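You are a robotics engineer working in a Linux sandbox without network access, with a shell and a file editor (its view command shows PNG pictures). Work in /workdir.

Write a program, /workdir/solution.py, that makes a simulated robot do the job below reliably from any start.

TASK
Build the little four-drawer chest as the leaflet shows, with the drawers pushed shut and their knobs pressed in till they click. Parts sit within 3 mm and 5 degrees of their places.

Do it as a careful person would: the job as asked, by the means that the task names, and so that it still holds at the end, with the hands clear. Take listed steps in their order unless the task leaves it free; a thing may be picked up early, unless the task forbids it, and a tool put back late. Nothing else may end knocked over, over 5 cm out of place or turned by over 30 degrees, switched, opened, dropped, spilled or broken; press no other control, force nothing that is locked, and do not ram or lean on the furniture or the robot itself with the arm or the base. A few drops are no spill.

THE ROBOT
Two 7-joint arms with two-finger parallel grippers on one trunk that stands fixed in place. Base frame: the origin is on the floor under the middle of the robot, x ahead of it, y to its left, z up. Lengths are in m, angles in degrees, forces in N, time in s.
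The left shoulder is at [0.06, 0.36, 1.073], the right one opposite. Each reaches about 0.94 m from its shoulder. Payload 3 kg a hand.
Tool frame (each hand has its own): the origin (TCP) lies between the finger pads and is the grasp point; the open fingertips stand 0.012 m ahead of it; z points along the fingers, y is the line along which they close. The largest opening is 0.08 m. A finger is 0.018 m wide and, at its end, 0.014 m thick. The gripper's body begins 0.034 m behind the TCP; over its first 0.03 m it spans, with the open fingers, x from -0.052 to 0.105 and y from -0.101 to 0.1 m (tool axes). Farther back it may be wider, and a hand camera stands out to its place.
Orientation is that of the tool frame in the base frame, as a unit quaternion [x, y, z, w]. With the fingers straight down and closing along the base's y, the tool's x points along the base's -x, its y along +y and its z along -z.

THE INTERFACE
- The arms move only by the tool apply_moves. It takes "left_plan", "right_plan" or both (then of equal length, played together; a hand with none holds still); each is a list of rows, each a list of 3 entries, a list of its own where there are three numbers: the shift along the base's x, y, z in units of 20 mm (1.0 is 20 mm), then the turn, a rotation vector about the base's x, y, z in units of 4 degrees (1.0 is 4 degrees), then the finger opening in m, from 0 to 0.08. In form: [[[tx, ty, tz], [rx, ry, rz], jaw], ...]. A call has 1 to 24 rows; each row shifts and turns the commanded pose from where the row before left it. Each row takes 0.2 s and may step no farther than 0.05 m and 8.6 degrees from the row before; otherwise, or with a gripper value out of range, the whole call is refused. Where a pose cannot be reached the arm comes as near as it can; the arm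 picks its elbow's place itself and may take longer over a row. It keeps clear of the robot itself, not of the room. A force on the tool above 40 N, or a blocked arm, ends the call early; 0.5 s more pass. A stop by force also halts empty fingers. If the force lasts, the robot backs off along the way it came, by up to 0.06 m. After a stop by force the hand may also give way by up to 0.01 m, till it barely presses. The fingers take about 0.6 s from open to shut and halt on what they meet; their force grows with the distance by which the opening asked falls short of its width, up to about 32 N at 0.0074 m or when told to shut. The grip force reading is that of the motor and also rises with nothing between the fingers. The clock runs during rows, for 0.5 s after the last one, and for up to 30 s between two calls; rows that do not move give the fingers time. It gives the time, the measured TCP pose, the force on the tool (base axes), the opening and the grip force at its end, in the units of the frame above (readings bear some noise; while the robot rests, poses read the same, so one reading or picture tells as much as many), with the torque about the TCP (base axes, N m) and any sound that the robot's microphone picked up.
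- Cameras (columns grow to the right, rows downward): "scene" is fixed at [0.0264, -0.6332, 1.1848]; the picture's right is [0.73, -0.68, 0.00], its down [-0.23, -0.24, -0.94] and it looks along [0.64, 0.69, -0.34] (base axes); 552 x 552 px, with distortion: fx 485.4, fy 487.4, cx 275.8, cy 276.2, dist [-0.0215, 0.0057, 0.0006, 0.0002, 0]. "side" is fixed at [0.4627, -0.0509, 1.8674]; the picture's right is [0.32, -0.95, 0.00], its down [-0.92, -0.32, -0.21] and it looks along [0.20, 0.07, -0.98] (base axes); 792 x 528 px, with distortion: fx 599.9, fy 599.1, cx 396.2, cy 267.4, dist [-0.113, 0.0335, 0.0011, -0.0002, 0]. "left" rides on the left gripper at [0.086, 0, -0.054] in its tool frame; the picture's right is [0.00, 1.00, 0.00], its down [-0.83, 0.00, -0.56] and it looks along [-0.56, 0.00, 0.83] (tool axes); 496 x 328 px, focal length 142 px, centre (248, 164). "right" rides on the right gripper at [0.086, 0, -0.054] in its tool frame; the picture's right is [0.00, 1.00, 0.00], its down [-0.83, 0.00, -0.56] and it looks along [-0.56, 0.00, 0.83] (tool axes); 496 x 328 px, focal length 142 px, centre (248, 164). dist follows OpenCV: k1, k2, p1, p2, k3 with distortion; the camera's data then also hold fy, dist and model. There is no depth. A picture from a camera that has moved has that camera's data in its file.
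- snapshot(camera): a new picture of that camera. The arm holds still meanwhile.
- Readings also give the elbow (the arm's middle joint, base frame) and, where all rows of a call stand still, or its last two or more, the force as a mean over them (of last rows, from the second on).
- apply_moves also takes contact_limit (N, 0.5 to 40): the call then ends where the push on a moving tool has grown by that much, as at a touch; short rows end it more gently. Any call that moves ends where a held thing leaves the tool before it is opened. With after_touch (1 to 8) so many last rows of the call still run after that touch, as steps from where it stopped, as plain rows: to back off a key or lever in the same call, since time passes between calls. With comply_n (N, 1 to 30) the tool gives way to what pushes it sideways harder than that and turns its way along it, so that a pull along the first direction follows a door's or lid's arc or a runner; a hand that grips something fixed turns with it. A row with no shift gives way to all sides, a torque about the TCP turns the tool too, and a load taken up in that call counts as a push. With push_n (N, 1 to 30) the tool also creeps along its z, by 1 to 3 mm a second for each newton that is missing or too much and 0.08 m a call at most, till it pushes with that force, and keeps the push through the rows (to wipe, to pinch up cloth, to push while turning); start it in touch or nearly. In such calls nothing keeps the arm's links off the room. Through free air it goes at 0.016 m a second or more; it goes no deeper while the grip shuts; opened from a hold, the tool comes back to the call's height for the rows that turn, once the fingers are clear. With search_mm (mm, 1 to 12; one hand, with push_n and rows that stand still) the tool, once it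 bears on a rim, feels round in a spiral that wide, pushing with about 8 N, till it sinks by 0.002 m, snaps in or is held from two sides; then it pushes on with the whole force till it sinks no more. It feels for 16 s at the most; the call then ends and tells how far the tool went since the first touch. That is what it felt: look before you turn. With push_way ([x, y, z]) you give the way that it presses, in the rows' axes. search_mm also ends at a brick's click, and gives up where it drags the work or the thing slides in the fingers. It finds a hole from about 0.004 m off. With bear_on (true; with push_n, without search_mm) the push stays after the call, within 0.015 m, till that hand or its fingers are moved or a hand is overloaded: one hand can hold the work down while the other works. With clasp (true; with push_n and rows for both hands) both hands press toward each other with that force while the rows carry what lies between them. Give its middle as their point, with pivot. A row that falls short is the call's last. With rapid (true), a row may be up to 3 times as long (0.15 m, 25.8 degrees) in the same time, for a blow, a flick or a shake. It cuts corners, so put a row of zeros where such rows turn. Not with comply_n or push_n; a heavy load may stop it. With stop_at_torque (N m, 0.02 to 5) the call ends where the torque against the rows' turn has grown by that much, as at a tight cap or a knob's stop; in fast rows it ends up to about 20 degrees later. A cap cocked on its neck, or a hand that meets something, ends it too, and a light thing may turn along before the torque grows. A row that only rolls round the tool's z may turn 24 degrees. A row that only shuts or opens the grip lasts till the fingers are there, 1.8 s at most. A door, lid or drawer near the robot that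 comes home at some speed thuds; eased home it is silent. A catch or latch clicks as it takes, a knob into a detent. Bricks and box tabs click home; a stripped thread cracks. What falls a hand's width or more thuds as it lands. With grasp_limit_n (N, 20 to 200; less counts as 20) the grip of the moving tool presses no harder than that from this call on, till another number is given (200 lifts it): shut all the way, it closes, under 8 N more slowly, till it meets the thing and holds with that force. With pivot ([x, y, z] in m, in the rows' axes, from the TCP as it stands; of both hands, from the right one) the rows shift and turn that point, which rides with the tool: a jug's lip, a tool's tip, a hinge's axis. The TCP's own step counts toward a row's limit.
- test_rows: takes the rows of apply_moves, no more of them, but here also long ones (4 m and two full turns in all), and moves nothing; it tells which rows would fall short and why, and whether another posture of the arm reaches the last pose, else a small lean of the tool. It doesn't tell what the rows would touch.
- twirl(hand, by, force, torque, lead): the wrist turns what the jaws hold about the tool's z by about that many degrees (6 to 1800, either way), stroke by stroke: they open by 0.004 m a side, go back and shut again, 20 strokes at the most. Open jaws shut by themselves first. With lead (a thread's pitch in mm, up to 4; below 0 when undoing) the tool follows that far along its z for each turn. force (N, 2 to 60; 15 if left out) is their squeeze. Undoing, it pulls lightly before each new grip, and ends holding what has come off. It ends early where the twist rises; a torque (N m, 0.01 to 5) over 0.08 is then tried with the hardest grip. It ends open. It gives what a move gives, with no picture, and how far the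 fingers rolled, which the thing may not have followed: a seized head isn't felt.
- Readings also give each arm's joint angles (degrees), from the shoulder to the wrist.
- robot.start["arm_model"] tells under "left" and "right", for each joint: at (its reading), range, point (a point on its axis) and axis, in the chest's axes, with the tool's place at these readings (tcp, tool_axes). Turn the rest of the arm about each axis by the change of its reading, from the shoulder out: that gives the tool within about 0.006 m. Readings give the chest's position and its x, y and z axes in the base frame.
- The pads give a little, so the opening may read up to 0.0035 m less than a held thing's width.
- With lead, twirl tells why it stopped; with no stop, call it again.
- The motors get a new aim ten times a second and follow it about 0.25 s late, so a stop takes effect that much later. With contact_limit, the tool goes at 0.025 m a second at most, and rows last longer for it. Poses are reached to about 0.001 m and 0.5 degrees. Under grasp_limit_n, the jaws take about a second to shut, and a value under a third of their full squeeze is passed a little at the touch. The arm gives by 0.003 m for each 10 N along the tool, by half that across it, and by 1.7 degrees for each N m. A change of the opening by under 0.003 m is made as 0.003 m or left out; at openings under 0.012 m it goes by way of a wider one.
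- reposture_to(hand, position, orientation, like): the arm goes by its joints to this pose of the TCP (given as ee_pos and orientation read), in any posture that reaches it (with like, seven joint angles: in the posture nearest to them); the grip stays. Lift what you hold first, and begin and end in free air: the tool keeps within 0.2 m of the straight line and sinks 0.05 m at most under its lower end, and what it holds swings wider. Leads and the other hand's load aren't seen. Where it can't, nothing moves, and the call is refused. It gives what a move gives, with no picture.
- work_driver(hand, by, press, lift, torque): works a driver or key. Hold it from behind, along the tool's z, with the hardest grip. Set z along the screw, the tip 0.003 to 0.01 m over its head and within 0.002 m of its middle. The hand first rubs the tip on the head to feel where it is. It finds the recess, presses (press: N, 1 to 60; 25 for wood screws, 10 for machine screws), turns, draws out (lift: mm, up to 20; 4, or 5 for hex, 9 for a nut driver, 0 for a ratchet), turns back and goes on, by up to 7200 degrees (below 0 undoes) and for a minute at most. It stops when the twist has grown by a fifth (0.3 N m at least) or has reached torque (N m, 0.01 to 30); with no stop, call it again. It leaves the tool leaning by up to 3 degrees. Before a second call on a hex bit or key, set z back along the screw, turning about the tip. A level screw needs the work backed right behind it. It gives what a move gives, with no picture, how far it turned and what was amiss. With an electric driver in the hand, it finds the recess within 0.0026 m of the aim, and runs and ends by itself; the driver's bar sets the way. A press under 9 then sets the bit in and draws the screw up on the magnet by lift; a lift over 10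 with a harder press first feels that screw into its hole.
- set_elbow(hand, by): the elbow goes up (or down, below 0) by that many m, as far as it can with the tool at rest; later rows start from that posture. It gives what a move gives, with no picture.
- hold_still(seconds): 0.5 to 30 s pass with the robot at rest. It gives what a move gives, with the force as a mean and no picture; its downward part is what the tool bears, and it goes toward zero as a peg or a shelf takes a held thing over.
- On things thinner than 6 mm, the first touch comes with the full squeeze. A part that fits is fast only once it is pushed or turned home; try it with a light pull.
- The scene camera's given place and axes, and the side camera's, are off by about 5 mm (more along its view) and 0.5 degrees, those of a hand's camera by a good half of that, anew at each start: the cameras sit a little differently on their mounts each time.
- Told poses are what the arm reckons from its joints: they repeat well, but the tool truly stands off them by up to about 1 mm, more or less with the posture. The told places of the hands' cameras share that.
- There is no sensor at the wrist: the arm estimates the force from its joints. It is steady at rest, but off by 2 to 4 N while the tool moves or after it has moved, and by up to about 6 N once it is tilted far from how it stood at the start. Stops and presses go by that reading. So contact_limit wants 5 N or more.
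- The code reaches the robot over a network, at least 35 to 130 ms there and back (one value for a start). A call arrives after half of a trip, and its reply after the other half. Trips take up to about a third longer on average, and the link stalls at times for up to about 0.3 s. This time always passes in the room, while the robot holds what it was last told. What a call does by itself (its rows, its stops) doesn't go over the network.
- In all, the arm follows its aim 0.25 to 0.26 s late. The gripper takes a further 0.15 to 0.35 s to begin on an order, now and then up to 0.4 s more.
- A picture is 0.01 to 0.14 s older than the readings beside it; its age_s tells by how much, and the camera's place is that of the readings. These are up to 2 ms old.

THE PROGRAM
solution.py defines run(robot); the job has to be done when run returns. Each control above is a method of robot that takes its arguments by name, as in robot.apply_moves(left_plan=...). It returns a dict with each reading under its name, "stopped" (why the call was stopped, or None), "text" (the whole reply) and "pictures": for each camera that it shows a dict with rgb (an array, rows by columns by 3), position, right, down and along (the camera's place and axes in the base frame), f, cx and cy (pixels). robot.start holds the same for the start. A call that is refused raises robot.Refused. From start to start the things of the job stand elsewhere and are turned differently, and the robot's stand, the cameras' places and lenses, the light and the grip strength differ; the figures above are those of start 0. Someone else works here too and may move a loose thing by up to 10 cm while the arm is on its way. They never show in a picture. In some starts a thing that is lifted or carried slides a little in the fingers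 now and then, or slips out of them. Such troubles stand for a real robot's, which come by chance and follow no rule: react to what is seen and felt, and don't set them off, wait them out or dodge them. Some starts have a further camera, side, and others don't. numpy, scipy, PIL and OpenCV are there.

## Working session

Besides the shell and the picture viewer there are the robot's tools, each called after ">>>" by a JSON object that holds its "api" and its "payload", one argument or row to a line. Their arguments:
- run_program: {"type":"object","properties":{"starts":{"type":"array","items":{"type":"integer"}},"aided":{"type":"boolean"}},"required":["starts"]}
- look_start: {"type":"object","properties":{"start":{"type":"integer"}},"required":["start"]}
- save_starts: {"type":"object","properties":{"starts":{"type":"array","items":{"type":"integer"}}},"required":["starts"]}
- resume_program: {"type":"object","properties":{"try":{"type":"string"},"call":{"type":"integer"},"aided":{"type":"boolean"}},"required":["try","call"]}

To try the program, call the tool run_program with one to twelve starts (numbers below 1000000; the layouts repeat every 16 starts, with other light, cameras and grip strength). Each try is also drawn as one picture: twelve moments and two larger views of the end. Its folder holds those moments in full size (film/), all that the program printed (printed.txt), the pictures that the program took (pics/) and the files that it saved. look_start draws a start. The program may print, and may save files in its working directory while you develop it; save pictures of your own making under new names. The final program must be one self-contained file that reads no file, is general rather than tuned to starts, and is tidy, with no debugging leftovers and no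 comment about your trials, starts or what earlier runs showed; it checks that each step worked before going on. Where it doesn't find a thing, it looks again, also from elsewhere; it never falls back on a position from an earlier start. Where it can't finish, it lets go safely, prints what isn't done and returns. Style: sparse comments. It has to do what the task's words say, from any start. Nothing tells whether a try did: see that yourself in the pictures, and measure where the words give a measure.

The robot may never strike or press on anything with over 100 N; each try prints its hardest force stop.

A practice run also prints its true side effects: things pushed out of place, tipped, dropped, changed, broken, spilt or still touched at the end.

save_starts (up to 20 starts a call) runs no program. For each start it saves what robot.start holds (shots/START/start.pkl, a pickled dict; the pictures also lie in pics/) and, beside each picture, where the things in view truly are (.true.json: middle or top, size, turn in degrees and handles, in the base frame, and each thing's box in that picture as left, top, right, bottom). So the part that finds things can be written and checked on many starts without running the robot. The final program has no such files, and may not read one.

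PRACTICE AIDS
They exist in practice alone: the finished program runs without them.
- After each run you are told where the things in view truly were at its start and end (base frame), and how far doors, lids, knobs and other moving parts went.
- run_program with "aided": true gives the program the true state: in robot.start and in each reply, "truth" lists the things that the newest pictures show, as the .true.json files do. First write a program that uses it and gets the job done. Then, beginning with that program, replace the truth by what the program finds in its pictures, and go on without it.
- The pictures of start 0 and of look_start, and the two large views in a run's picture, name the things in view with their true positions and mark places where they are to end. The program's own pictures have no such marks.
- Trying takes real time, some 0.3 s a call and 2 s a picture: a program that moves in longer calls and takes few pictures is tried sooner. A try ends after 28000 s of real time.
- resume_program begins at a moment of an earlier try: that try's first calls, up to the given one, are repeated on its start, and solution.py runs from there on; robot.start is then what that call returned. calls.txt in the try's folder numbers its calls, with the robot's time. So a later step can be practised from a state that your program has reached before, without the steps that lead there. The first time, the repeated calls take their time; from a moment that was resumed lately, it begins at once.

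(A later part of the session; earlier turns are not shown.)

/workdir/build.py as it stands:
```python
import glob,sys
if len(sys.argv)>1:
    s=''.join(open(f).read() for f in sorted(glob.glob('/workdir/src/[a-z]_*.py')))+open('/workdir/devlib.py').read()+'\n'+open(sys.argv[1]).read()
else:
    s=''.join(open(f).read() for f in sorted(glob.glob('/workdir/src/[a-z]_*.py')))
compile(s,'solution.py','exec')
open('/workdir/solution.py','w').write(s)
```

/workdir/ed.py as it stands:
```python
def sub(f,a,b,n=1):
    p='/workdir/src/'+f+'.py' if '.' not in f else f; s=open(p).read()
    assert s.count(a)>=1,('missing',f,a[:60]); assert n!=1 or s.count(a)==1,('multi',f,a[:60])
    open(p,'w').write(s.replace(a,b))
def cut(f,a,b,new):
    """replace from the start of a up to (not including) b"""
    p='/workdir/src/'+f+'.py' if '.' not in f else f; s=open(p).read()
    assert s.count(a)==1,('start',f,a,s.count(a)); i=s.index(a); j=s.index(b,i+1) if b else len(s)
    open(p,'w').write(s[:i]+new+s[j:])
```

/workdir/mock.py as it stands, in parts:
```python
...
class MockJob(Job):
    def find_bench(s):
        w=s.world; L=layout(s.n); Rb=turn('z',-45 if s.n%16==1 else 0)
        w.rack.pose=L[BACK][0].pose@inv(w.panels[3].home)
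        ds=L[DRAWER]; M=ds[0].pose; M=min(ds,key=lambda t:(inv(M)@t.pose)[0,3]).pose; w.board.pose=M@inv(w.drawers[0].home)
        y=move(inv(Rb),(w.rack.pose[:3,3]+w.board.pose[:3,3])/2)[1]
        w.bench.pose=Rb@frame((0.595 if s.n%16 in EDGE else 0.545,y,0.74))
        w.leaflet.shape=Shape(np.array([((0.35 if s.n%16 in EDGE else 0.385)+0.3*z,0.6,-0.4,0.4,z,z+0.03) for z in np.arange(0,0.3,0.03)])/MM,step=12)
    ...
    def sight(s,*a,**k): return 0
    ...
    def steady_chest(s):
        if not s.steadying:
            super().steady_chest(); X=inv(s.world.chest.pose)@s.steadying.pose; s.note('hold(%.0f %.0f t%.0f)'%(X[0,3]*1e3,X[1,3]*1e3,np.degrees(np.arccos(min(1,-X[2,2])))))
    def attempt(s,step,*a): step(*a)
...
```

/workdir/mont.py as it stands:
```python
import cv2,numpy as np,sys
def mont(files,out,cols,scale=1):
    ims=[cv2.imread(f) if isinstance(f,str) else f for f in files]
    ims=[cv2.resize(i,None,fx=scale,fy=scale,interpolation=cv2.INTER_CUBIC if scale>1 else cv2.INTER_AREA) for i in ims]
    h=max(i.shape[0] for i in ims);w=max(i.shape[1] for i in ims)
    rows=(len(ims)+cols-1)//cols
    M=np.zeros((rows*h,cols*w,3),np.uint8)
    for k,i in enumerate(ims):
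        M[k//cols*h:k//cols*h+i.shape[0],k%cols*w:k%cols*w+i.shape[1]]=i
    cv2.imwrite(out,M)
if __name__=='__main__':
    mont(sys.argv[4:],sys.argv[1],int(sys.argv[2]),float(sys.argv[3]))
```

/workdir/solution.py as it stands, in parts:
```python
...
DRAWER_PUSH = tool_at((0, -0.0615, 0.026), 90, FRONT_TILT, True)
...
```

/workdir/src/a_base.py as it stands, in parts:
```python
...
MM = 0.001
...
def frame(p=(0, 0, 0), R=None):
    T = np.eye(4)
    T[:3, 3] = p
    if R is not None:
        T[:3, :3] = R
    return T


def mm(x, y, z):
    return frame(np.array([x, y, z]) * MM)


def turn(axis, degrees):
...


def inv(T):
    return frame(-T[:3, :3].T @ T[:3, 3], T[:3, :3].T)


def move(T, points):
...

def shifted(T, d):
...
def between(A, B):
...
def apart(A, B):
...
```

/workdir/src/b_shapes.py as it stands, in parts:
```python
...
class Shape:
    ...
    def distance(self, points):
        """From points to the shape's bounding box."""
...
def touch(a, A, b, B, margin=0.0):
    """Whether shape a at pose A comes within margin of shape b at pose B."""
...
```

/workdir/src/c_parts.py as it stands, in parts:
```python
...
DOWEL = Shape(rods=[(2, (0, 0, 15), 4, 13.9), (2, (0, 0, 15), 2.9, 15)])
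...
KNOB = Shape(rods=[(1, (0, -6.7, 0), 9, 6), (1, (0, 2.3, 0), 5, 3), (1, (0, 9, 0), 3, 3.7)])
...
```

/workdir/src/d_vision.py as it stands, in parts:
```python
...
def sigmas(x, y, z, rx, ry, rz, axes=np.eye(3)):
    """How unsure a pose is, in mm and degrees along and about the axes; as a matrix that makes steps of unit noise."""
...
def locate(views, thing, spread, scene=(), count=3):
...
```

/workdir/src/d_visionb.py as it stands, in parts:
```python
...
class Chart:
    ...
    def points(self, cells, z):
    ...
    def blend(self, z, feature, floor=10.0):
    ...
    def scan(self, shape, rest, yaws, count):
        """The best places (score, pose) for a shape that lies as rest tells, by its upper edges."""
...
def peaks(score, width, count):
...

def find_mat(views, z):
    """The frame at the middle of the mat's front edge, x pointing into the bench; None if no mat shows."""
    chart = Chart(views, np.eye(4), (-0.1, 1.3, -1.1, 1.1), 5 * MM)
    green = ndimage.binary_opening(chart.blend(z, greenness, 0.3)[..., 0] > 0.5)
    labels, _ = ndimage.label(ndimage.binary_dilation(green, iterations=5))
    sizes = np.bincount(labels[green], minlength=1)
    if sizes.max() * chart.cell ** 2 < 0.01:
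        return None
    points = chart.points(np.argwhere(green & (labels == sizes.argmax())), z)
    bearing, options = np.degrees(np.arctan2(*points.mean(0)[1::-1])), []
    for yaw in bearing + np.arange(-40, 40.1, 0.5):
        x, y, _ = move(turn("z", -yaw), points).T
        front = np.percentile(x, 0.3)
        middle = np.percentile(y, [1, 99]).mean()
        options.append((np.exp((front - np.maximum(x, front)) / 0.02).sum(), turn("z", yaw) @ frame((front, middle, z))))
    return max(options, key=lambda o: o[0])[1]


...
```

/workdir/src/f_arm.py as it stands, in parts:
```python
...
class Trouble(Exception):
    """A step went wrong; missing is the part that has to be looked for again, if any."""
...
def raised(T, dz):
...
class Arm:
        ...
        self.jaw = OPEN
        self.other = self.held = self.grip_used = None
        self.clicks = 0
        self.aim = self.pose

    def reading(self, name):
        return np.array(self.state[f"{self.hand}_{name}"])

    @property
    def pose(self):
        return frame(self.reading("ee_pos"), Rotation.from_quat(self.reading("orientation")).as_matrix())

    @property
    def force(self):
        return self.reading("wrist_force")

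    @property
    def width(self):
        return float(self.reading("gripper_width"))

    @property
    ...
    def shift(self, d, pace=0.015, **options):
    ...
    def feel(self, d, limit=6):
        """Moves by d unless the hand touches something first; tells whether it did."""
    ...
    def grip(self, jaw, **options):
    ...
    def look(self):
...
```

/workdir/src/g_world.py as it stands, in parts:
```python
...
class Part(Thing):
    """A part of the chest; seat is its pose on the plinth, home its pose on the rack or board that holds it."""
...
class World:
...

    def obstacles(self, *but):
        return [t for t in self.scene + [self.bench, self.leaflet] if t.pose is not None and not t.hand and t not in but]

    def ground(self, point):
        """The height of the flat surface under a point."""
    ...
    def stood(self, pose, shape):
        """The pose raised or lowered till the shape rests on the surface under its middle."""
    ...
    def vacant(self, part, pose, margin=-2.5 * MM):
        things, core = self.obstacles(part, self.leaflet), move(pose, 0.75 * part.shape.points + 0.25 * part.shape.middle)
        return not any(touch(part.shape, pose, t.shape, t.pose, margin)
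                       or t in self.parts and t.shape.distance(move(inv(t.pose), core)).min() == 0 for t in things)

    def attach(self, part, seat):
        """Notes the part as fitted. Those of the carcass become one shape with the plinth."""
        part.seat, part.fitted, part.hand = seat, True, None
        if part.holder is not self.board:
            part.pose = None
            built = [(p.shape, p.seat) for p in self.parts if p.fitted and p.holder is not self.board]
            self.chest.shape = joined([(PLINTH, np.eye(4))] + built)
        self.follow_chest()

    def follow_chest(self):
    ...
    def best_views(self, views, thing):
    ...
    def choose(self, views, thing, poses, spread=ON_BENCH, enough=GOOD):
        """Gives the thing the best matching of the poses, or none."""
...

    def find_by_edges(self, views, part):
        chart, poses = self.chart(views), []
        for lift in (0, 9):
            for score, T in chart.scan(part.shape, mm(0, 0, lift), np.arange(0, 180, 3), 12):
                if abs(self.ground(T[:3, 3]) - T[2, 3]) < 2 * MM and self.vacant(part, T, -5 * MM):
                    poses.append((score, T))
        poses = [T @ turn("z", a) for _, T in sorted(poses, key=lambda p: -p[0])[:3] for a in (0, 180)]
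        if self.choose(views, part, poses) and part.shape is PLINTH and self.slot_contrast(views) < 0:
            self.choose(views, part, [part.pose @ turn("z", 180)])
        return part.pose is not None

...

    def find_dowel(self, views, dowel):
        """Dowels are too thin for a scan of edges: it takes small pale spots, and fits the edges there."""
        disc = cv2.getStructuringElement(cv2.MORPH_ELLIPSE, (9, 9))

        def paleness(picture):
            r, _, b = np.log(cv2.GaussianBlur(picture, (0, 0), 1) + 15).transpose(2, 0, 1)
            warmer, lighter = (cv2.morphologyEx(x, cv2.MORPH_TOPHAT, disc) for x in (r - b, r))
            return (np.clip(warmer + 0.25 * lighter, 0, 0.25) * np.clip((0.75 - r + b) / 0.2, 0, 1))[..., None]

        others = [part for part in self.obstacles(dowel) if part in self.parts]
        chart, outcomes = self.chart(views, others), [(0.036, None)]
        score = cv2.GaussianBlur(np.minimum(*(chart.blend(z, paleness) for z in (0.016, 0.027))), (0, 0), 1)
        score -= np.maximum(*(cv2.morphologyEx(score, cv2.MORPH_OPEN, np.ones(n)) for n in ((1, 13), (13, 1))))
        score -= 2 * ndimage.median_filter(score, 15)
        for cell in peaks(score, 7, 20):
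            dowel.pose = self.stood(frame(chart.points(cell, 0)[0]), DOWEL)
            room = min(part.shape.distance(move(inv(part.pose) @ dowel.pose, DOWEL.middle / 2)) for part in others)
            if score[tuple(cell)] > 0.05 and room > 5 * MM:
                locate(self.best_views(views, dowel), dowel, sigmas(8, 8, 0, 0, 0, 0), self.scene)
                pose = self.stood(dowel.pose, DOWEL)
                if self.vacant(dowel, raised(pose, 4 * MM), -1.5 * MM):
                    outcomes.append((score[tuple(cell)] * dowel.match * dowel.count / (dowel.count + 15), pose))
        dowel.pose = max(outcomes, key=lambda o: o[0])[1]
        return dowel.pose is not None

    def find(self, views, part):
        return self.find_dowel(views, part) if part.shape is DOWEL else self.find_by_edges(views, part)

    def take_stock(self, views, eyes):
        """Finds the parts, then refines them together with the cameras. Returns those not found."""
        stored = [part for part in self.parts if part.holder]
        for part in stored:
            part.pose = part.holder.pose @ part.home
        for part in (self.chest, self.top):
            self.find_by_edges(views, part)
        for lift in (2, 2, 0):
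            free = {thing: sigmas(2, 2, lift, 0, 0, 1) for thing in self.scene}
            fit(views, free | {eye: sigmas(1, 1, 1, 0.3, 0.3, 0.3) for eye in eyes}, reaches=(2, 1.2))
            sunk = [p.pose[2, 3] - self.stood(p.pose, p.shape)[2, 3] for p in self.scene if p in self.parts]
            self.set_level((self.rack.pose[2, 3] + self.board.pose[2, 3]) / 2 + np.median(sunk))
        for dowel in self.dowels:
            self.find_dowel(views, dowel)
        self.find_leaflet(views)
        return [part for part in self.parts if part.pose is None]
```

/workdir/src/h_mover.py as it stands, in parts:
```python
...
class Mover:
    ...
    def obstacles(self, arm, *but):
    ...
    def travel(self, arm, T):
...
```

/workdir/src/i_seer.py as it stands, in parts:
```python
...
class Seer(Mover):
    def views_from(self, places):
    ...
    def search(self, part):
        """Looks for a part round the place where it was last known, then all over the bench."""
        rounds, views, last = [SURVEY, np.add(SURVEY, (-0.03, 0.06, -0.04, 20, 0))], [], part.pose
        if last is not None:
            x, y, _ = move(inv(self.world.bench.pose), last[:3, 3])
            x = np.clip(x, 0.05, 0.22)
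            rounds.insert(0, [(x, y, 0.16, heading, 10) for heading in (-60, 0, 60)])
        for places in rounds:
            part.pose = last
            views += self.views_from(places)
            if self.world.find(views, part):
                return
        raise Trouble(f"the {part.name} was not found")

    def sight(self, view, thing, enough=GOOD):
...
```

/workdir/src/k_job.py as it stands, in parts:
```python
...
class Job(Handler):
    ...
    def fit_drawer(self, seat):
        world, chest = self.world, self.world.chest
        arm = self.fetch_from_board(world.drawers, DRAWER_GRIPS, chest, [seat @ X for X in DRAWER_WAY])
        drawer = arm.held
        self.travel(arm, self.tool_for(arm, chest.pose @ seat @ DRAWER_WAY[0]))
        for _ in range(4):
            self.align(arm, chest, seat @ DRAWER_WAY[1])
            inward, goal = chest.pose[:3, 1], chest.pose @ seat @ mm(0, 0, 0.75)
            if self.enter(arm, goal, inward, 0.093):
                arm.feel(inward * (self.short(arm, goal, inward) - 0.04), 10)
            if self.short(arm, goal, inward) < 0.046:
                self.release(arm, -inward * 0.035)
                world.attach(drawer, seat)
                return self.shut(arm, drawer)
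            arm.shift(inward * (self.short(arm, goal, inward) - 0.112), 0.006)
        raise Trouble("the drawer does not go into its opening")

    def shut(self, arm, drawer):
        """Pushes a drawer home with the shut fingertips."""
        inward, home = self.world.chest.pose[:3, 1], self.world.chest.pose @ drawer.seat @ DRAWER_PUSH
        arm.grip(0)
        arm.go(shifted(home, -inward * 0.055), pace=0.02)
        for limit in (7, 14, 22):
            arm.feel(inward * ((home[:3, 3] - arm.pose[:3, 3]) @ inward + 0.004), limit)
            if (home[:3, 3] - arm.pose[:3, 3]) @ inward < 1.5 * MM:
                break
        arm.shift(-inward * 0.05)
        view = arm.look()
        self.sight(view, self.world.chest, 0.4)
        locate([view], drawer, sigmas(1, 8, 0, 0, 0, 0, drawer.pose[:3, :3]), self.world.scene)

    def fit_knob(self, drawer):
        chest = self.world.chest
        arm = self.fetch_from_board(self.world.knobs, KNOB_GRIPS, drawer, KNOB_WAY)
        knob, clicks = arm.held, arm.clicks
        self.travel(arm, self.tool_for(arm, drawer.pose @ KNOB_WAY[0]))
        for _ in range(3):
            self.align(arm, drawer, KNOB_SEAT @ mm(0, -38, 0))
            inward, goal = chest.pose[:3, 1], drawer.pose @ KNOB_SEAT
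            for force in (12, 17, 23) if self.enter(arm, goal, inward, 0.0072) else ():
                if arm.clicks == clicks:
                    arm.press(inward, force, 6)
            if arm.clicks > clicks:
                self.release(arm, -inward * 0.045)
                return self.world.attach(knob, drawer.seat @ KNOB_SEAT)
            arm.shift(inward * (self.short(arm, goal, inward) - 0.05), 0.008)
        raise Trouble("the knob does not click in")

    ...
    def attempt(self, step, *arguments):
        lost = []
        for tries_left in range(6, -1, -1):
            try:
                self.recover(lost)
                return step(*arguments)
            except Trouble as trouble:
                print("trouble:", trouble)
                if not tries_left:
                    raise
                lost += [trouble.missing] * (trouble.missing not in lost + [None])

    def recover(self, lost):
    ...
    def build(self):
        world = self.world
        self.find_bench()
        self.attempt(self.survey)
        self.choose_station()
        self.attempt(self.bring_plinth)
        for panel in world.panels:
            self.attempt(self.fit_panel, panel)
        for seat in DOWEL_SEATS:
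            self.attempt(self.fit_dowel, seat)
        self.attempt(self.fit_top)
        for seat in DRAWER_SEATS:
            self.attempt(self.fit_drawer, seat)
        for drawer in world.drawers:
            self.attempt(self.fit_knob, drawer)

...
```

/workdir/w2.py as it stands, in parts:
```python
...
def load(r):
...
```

```bash
cd /workdir && python3 - <<'E'
from ed import *
cut('g_world','    def find_dowel(','    def take_stock(','''    def find_by_colour(self, views, part):
        """Dowels and knobs are too small for a scan of edges: it takes spots of their colour and fits the edges there."""
        colour, heights, yaws = ((paleness, (0.016, 0.027), [0]) if part.shape is DOWEL
                                 else (brassiness, (0.014, 0.021), range(0, 360, 30)))
        others = [other for other in self.obstacles(part) if other in self.parts]
        chart, outcomes = self.chart(views, others), [(0.036, None)]
        score = cv2.GaussianBlur(np.minimum(*(chart.blend(z, colour) for z in heights)), (0, 0), 1)
        score -= np.maximum(*(cv2.morphologyEx(score, cv2.MORPH_OPEN, np.ones(n)) for n in ((1, 13), (13, 1))))
        score -= 2 * ndimage.median_filter(score, 15)
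        for cell, yaw in itertools.product(peaks(score, 7, 20), yaws):
            part.pose = self.stood(frame(chart.points(cell, 0)[0]) @ turn("z", yaw) @ mm(0, 4 * (len(yaws) > 1), 0), part.shape)
            room = min(other.shape.distance(move(inv(other.pose) @ part.pose, part.shape.middle / 2)) for other in others)
            if score[tuple(cell)] > 0.05 and room > 5 * MM:
                locate(self.best_views(views, part), part, sigmas(8, 8, 0, 0, 0, 16 * (len(yaws) > 1)), self.scene)
                pose = self.stood(part.pose, part.shape)
                if self.vacant(part, raised(pose, 4 * MM), -1.5 * MM):
                    outcomes.append((score[tuple(cell)] * part.match * part.count / (part.count + 15), pose))
        part.pose = max(outcomes, key=lambda o: o[0])[1]
        return part.pose is not None

    def find(self, views, part):
        return self.find_by_colour(views, part) if part.shape in (DOWEL, KNOB) else self.find_by_edges(views, part)

''')
sub('g_world','self.find_dowel(views, dowel)','self.find_by_colour(views, dowel)')
sub('d_visionb','''def find_mat(''','''def paleness(rgb):
    r, _, b = np.log(cv2.GaussianBlur(rgb, (0, 0), 1) + 15).transpose(2, 0, 1)
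    disc = cv2.getStructuringElement(cv2.MORPH_ELLIPSE, (9, 9))
    warmer, lighter = (cv2.morphologyEx(x, cv2.MORPH_TOPHAT, disc) for x in (r - b, r))
    return (np.clip(warmer + 0.25 * lighter, 0, 0.25) * np.clip((0.75 - r + b) / 0.2, 0, 1))[..., None]


def brassiness(rgb):
    r, g, b = np.log(cv2.GaussianBlur(rgb, (0, 0), 1) + 15).transpose(2, 0, 1)
    return (np.clip(2 * g - r - b - 0.05, 0, 0.25) * np.clip((r - g) / 0.04, 0, 1))[..., None]


def find_mat(''')
E
cat > w6.py <<'E'
"""refind each part of a kind on the recorded surveys: w6.py kind runs"""
from lib import *
from w2 import load
import sys,time
for r in sys.argv[2:]:
    W,V,ds=load(r); out=[]; t=time.time()
    for d,p in zip(W.dowels,ds): d.pose=W.stood(frame(p),DOWEL)
    for p in getattr(W,sys.argv[1]):
        T=p.pose
        if T is None: continue
        ok=W.find(V,p); out.append('%.1fmm %.0fdeg m%.2f'%(apart(T,p.pose)[0]*1e3,apart(T,p.pose)[1],p.match) if ok else 'none'); p.pose=T
    print(r,out,'%.0fs'%(time.time()-t))
E
R="026_start0 026_start2 026_start7 026_start12 027_start5 027_start9 027_start14"; export OMP_NUM_THREADS=1; (python3 w6.py knobs $R > /tmp/k.txt &  python3 w6.py drawers $R > /tmp/d.txt; python3 w6.py panels $R >> /tmp/d.txt; wait); cat /tmp/k.txt /tmp/d.txt
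```

```text
026_start0 ['0.4mm 9deg m0.60', '0.0mm 0deg m0.46', '0.4mm 3deg m0.47', '0.2mm 4deg m0.52'] 25s
026_start2 ['0.8mm 10deg m0.53', '1.0mm 11deg m0.44', '0.9mm 10deg m0.64', '0.5mm 1deg m0.57'] 20s
026_start7 ['0.2mm 7deg m0.49', '1.1mm 1deg m0.46', '1.6mm 0deg m0.48', '0.6mm 3deg m0.52'] 25s
026_start12 ['0.3mm 6deg m0.49', '1.6mm 9deg m0.39', '0.5mm 6deg m0.52', '0.8mm 6deg m0.52'] 25s
027_start5 ['0.2mm 3deg m0.49', '1.3mm 9deg m0.48', '1.4mm 8deg m0.44', '6.3mm 134deg m0.62'] 20s
027_start9 ['0.3mm 3deg m0.60', '1.1mm 10deg m0.53', '3.8mm 75deg m0.61', '0.1mm 2deg m0.58'] 18s
027_start14 ['0.6mm 0deg m0.52', '0.9mm 10deg m0.49', '0.3mm 1deg m0.58', '5.4mm 71deg m0.58'] 19s
026_start0 ['0.4mm 0deg m0.73', '0.0mm 0deg m0.70', '0.0mm 0deg m0.69', '0.1mm 0deg m0.80'] 6s
026_start2 ['0.1mm 0deg m0.88', '0.0mm 0deg m0.91', '0.0mm 0deg m0.91', '8.8mm 0deg m0.59'] 6s
026_start7 ['0.3mm 0deg m0.83', '0.0mm 0deg m0.86', '0.0mm 0deg m0.91', '0.1mm 0deg m0.87'] 6s
026_start12 ['0.4mm 0deg m0.80', '0.1mm 0deg m0.78', '0.0mm 0deg m0.76', '0.1mm 0deg m0.76'] 6s
027_start5 ['0.1mm 0deg m0.76', '0.1mm 0deg m0.72', '0.0mm 0deg m0.76', '0.1mm 0deg m0.76'] 6s
027_start9 ['0.4mm 0deg m0.90', '0.0mm 0deg m0.87', '0.1mm 0deg m0.90', '0.1mm 0deg m0.83'] 6s
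027_start14 ['0.1mm 0deg m0.80', '0.0mm 0deg m0.85', '0.0mm 0deg m0.90', '0.0mm 0deg m0.87'] 6s
026_start0 ['5.7mm 180deg m0.56', '5.6mm 180deg m0.54', '0.1mm 0deg m0.83', '0.1mm 0deg m0.86'] 6s
026_start2 ['5.8mm 180deg m0.49', '5.5mm 180deg m0.59', '0.0mm 0deg m0.82', '0.1mm 0deg m0.80'] 5s
026_start7 ['4.7mm 0deg m0.49', 'none', '0.0mm 0deg m0.77', '0.0mm 180deg m0.75'] 5s
026_start12 ['4.7mm 180deg m0.57', '5.2mm 180deg m0.57', '0.1mm 0deg m0.88', '0.2mm 0deg m0.85'] 5s
027_start5 ['6.0mm 0deg m0.61', '6.0mm 180deg m0.57', '0.0mm 180deg m0.85', '0.1mm 180deg m0.83'] 5s
027_start9 ['5.5mm 180deg m0.55', '5.7mm 180deg m0.60', '0.1mm 0deg m0.87', '0.2mm 180deg m0.84'] 5s
027_start14 ['5.4mm 180deg m0.46', 'none', '0.0mm 0deg m0.83', '0.1mm 180deg m0.82'] 5s
```

```bash
cd /workdir && python3 - <<'E'
from ed import *
cut('g_world','    def find_by_colour(','    def take_stock(','''    def find_dowel(self, views, dowel):
        """Dowels are too thin for a scan of edges: it takes small pale spots, and fits the edges there."""
        others = [part for part in self.obstacles(dowel) if part in self.parts]
        chart, outcomes = self.chart(views, others), [(0.036, None)]
        score = cv2.GaussianBlur(np.minimum(*(chart.blend(z, paleness) for z in (0.016, 0.027))), (0, 0), 1)
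        score -= np.maximum(*(cv2.morphologyEx(score, cv2.MORPH_OPEN, np.ones(n)) for n in ((1, 13), (13, 1))))
        score -= 2 * ndimage.median_filter(score, 15)
        for cell in peaks(score, 7, 20):
            dowel.pose = self.stood(frame(chart.points(cell, 0)[0]), DOWEL)
            room = min(part.shape.distance(move(inv(part.pose) @ dowel.pose, DOWEL.middle / 2)) for part in others)
            if score[tuple(cell)] > 0.05 and room > 5 * MM:
                locate(self.best_views(views, dowel), dowel, sigmas(8, 8, 0, 0, 0, 0), self.scene)
                pose = self.stood(dowel.pose, DOWEL)
                if self.vacant(dowel, raised(pose, 4 * MM), -1.5 * MM):
                    outcomes.append((score[tuple(cell)] * dowel.match * dowel.count / (dowel.count + 15), pose))
        dowel.pose = max(outcomes, key=lambda o: o[0])[1]
        return dowel.pose is not None

    def find_knob(self, views, knob):
        """Knobs shine too much for a scan of edges: it matches their plan with what has the colour of brass."""
        chart = self.chart(views, [part for part in self.obstacles(knob) if part in self.parts])
        outcomes, yaws = [(0.08, None)], np.arange(0, 360, 7.5)
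        grid = np.mgrid[-22:22.1:0.5, -22:22.1:0.5, 0:1].reshape(3, -1).T * MM
        for lift in (0, 0.009):
            brass, scores = chart.blend(lift + 0.009, brassiness)[..., 0], []
            for yaw in yaws:
                spots = move(turn("z", -yaw), grid)[:, None]
                plan = ((spots > KNOB.solids[..., 0]) & (spots < KNOB.solids[..., 1])).all(2).any(1).reshape(89, 89)
                plan = cv2.GaussianBlur(plan.astype(np.float32), (0, 0), 2)[::4, ::4]
                rim = cv2.dilate(plan, np.ones((7, 7))) - plan
                scores.append(cv2.filter2D(brass, -1, plan / plan.sum() - rim / rim.sum()))
            best = np.max(scores, 0)
            for i, j in peaks(best, 9, 12):
                yaw = yaws[np.argmax([score[i, j] for score in scores])]
                pose = frame(chart.points((i, j), lift + 0.009)[0], self.bench.pose[:3, :3]) @ turn("z", yaw)
                if abs(self.ground(pose[:3, 3]) - self.level - lift) < 2 * MM and self.vacant(knob, pose):
                    outcomes.append((best[i, j], pose))
        knob.match, knob.pose = max(outcomes, key=lambda o: o[0])
        return knob.pose is not None

    def find(self, views, part):
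        return {DOWEL: self.find_dowel, KNOB: self.find_knob}.get(part.shape, self.find_by_edges)(views, part)

''')
sub('g_world','self.find_by_colour(views, dowel)','self.find_dowel(views, dowel)')
cut('g_world','    def find_by_edges(','        if self.choose(views, part, poses) and','''    def find_by_edges(self, views, part):
        chart, poses = self.chart(views), []
        for lift in (0, 9):
            for score, T in chart.scan(part.shape, mm(0, 0, lift), np.arange(0, 360, 3), 12):
                if abs(self.ground(T[:3, 3]) - T[2, 3]) < 2 * MM and self.vacant(part, T, -5 * MM):
                    poses.append((score, T))
        poses = [T @ turn("z", a) for _, T in sorted(poses, key=lambda p: -p[0])[:3] for a in (0, 180)]
        poses += [T for T in [part.origin] if T is not None and self.vacant(part, T)]
''')
E
cat >> w6.py <<'E'
    if sys.argv[1]=='knobs':
        k=Part('knob',KNOB); W.parts.append(k); W.find(V,k); print('   extra',k.match)
E
R="026_start0 026_start2 026_start7 026_start12 027_start5 027_start9 027_start14"; export OMP_NUM_THREADS=1; sed -i 's/\[(0.08, None)\]/[(0.01, None)]/' src/g_world.py; (python3 w6.py knobs $R > /tmp/k.txt &  python3 w6.py panels $R > /tmp/d.txt; wait); cat /tmp/k.txt /tmp/d.txt
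```

```text
026_start0 ['0.8mm 7deg m0.17', '0.4mm 8deg m0.17', '1.1mm 7deg m0.16', '1.9mm 8deg m0.14'] 3s
   extra 0.06912819
026_start2 ['1.1mm 0deg m0.17', '1.2mm 1deg m0.17', '0.9mm 0deg m0.17', '1.2mm 8deg m0.15'] 3s
   extra 0.06824652
026_start7 ['1.4mm 1deg m0.18', '0.6mm 8deg m0.18', '1.5mm 0deg m0.17', '0.5mm 8deg m0.15'] 3s
   extra 0.07141683
026_start12 ['1.0mm 8deg m0.16', '1.2mm 1deg m0.16', '0.7mm 8deg m0.16', '1.9mm 7deg m0.15'] 3s
   extra 0.07043215
027_start5 ['0.8mm 0deg m0.17', '0.2mm 0deg m0.18', '1.4mm 8deg m0.17', '1.5mm 7deg m0.16'] 3s
   extra 0.067807965
027_start9 ['0.1mm 7deg m0.16', '0.9mm 8deg m0.16', '0.5mm 0deg m0.16', '1.3mm 7deg m0.15'] 3s
   extra 0.071073785
027_start14 ['0.9mm 8deg m0.14', '1.3mm 8deg m0.15', '0.3mm 0deg m0.16', '1.2mm 8deg m0.14'] 3s
   extra 0.07012136
026_start0 ['0.0mm 0deg m0.85', '0.1mm 0deg m0.91', '0.1mm 0deg m0.83', '0.1mm 0deg m0.86'] 6s
026_start2 ['0.0mm 0deg m0.82', '0.1mm 0deg m0.87', '0.0mm 0deg m0.82', '0.1mm 0deg m0.80'] 7s
026_start7 ['0.0mm 0deg m0.76', '0.1mm 0deg m0.78', '0.0mm 0deg m0.77', '0.0mm 180deg m0.75'] 6s
026_start12 ['0.0mm 0deg m0.86', '0.1mm 0deg m0.91', '0.1mm 0deg m0.89', '0.2mm 0deg m0.85'] 6s
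027_start5 ['0.0mm 0deg m0.93', '0.0mm 0deg m0.91', '0.1mm 180deg m0.87', '0.1mm 0deg m0.83'] 6s
027_start9 ['0.0mm 0deg m0.86', '0.1mm 0deg m0.88', '0.1mm 0deg m0.89', '0.2mm 180deg m0.84'] 6s
027_start14 ['0.1mm 0deg m0.74', '0.1mm 0deg m0.77', '0.0mm 0deg m0.83', '0.1mm 180deg m0.82'] 6s
```

```bash
cd /workdir && python3 - <<'E'
from ed import *
sub('g_world','[(0.01, None)]','[(0.1, None)]')
sub('g_world','''        poses += [T for T in [part.origin] if T is not None and self.vacant(part, T)]
''','''        poses += [T for T in [part.origin] if T is not None and self.vacant(part, T)]
        poses = [T for T in poses if part.pose is None or T[:3, 0] @ part.pose[:3, 0] > 0]
''')
sub('g_world','''        things, core = self.obstacles(part, self.leaflet), move(pose, 0.75 * part.shape.points + 0.25 * part.shape.middle)
        return not any(touch(part.shape, pose, t.shape, t.pose, margin)
                       or t in self.parts and t.shape.distance(move(inv(t.pose), core)).min() == 0 for t in things)
''','''        core = move(pose, 0.75 * part.shape.points + 0.25 * part.shape.middle)
        return not any(touch(part.shape, pose, t.shape, t.pose, margin)
                       or t in self.parts and t.shape.distance(move(inv(t.pose), core)).min() == 0
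                       for t in self.obstacles(part, self.leaflet, *self.fitted * (part is self.chest)))
''')
sub('g_world','''    def obstacles(self, *but):''','''    @property
    def fitted(self):
        return [part for part in self.parts if part.fitted]

    def obstacles(self, *but):''')
sub('g_world','for p in self.parts if p.fitted and p.holder is not self.board]','for p in self.fitted if p.holder is not self.board]')
sub('i_seer','''            part.pose = last
            views += self.views_from(places)
            if self.world.find(views, part):
                return
''','''            views += self.views_from(places)
            if self.world.find(views, part):
                return self.world.follow_chest()
            part.pose = last
''')
sub('k_job','''                world.attach(drawer, seat)
                return self.shut(arm, drawer)
''','''                return world.attach(drawer, seat)
''')
cut('k_job','    def shut(self','    def fit_knob(','''    def shut(self, seat):
        """Pushes a drawer home with the shut fingertips."""
        self.steady_chest()
        arm, chest = self.steadying.other, self.world.chest
        inward, home = chest.pose[:3, 1], chest.pose @ seat @ DRAWER_PUSH
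        arm.grip(0)
        if not self.choose([(arm, [shifted(home, -inward * 0.055), shifted(home, -inward * 0.003)], None)]):
            raise Trouble("no way to shut the drawer")
        self.travel(arm, shifted(home, -inward * 0.055))
        for limit in (7, 14, 22):
            arm.feel(inward * (between(arm.pose, home)[:3] @ inward + 0.004), limit)
            stop = arm.pose
            if between(stop, home)[:3] @ inward < 1.5 * MM:
                break
        arm.shift(-inward * 0.05)
        self.sight(arm.look(), chest, 0.4)
        if between(stop, chest.pose @ seat @ DRAWER_PUSH)[:3] @ inward > 5 * MM:
            raise Trouble("the drawer is not shut")

''')
sub('k_job','''        lost = []
        for tries_left in range(6, -1, -1):
            try:
                self.recover(lost)
                return step(*arguments)
''','''        """Does a step, and again after a trouble, unless its part has been fitted by then."""
        lost, fitted = [], self.world.fitted
        for tries_left in range(6, -1, -1):
            try:
                self.recover(lost)
                return fitted == self.world.fitted and step(*arguments)
''')
sub('k_job','''        self.find_bench()
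''','''        self.attempt(self.find_bench)
''')
sub('k_job','''            self.attempt(self.fit_drawer, seat)
''','''            self.attempt(self.fit_drawer, seat)
            self.attempt(self.shut, seat)
''')
sub('k_job','''        for drawer in world.drawers:
            self.attempt(self.fit_knob, drawer)''','''        for drawer in sorted(world.drawers, key=lambda drawer: -drawer.seat[2, 3]):
            self.attempt(self.fit_knob, drawer)''')
E
python3 mock.py 1 12 | cut -c1-500; grep -h "cl\|contact" /dev/null; for r in 027_start2 027_start9 027_start14; do python3 tv.py $r 0 2000 | grep -A1 "cl: 7\|cl: 14\|cl: 22" | grep -v "^--" | cut -c1-100 | head -8; done
```

```text
== 1 station(135 7 20) 3.2s stroke(27) R:left* R:righ R:midd R:back R:dowe R:dowe R:top hold(-73 40 t60) R:draw* R:draw down hold(-73 40 t60) R:draw R:draw down hold(-73 40 t60) R:draw R:draw down hold(-73 40 t60) R:draw R:knob R:knob down hold(-73 40 t60) R:knob R:knob down hold(-73 40 t60) R:knob R:knob down hold(-73 40 t60) R:knob | sim 830 real 24
== 12 station(135 22 0) 0.1s L:dowe down stroke(19) L:left L:righ L:midd R:back R:dowe L:dowe L:top hold(0 42 t0) R:draw* R:draw* R:draw** down hold(0 42 t0) R:draw R:draw down hold(0 42 t0) R:draw* R:knob R:knob* R:knob down hold(0 42 t0) R:knob R:knob down hold(0 42 t0) R:knob* | sim 777 real 13
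456.9 r n12 {cl: 7} [617 98 786.8] r[-179.7 -47 -1.3] F[-5.5 -3.6 -1.4] w000 
#S v73 plinth m0.62 [679.4 63.6 739] r[-90.7] T[0.6 0.4 1]
498.1 r n12 {cl: 7} [616.7 30.4 786.7] r[180 -47.1 -0.5] F[-1 -1.8 -0.6] w000 TOUCH12
#S v78 plinth m0.74 [679.8 63.2 738.8] r[-90.6] T[0.2 0.8 1.2]
541.4 r n12 {cl: 7} [616.8 96.8 838.5] r[-179.9 -47.2 -1.3] F[-0.3 -2.1 -2.5] w000 TOUCH12
#S v84 plinth m0.84 [679.9 62.1 739] r[-90.9] T[1.1 0.9 1]
636.6 r n12 {cl: 7} [618.1 28.1 837.6] r[-179.8 -47 -0.7] F[-2.8 -0.6 -2.5] w000 
#S v94 plinth m0.59 [680.7 61.5 739.3] r[-90.8] T[1.3 1.5 0.7]
466.0 r n12 {cl: 7} [672.3 102.5 788.2] r[179.7 -46.8 -1.9] F[-2.5 -2.8 -0.3] w000 
#S v73 plinth m0.65 [734.4 67.3 739.5] r[-92] T[-0.4 -1.3 0.5]
507.3 r n12 {cl: 7} [670.1 35.6 788] r[179.8 -47 -1.9] F[2.5 -2 -1] w000 TOUCH12
#S v78 plinth m0.76 [735.1 67.1 739.3] r[-91.9] T[-1.1 -1.1 0.7]
550.8 r n12 {cl: 7} [672.5 102.5 838.9] r[179.8 -47.2 -1.8] F[1 -2.3 -1.1] w000 TOUCH12
#S v83 plinth m0.77 [735.3 66.9 739.9] r[-91.9] T[-0.3 -0.9 0.1]
651.8 r n12 {cl: 7} [671.5 35.1 839.2] r[179.8 -47.1 -1.8] F[0.6 -1.2 -0.9] w000 TOUCH12
#S v94 plinth m0.71 [736.7 66.6 740] r[-91.7] T[-0.7 -1.6 -0]
473.1 r n12 {cl: 7} [623.8 49.6 787.2] r[-179.6 -47 -0] F[-1 2.8 3.5] w000 TOUCH12
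#S v79 plinth m0.57 [689.3 15.7 738.9] r[-89.7] T[-2.3 0.3 1.1]
515.0 r n12 {cl: 7} [624.4 -18.3 787.2] r[-179.6 -46.9 0.6] F[-3.6 2.7 3.8] w000 TOUCH12
#S v84 plinth m0.77 [689.1 15.8 739.4] r[-89.2] T[-1.1 0.2 0.6]
571.3 r n12 {cl: 7} [624.2 48.6 838.8] r[179.8 -47 0.9] F[-3 4.3 3.3] w000 TOUCH12
#S v89 plinth m0.71 [689.8 15.2 739.6] r[-89.4] T[-1.8 -0.2 0.4]
733.4 r n12 {cl: 7} [628.2 -20.8 838.7] r[-179.8 -47.1 0.2] F[-2.7 1.4 3.7] w000 TOUCH12
#S v105 plinth m0.77 [692.2 13.4 739.1] r[-89.6] T[-1.2 0.6 0.9]
```

```bash
cd /workdir && sed -i 's/key=lambda drawer: -drawer.seat\[2, 3\]/key=lambda drawer: drawer.seat[2, 3]/' src/k_job.py && python3 build.py x0.py
```

```text
(no output)
```

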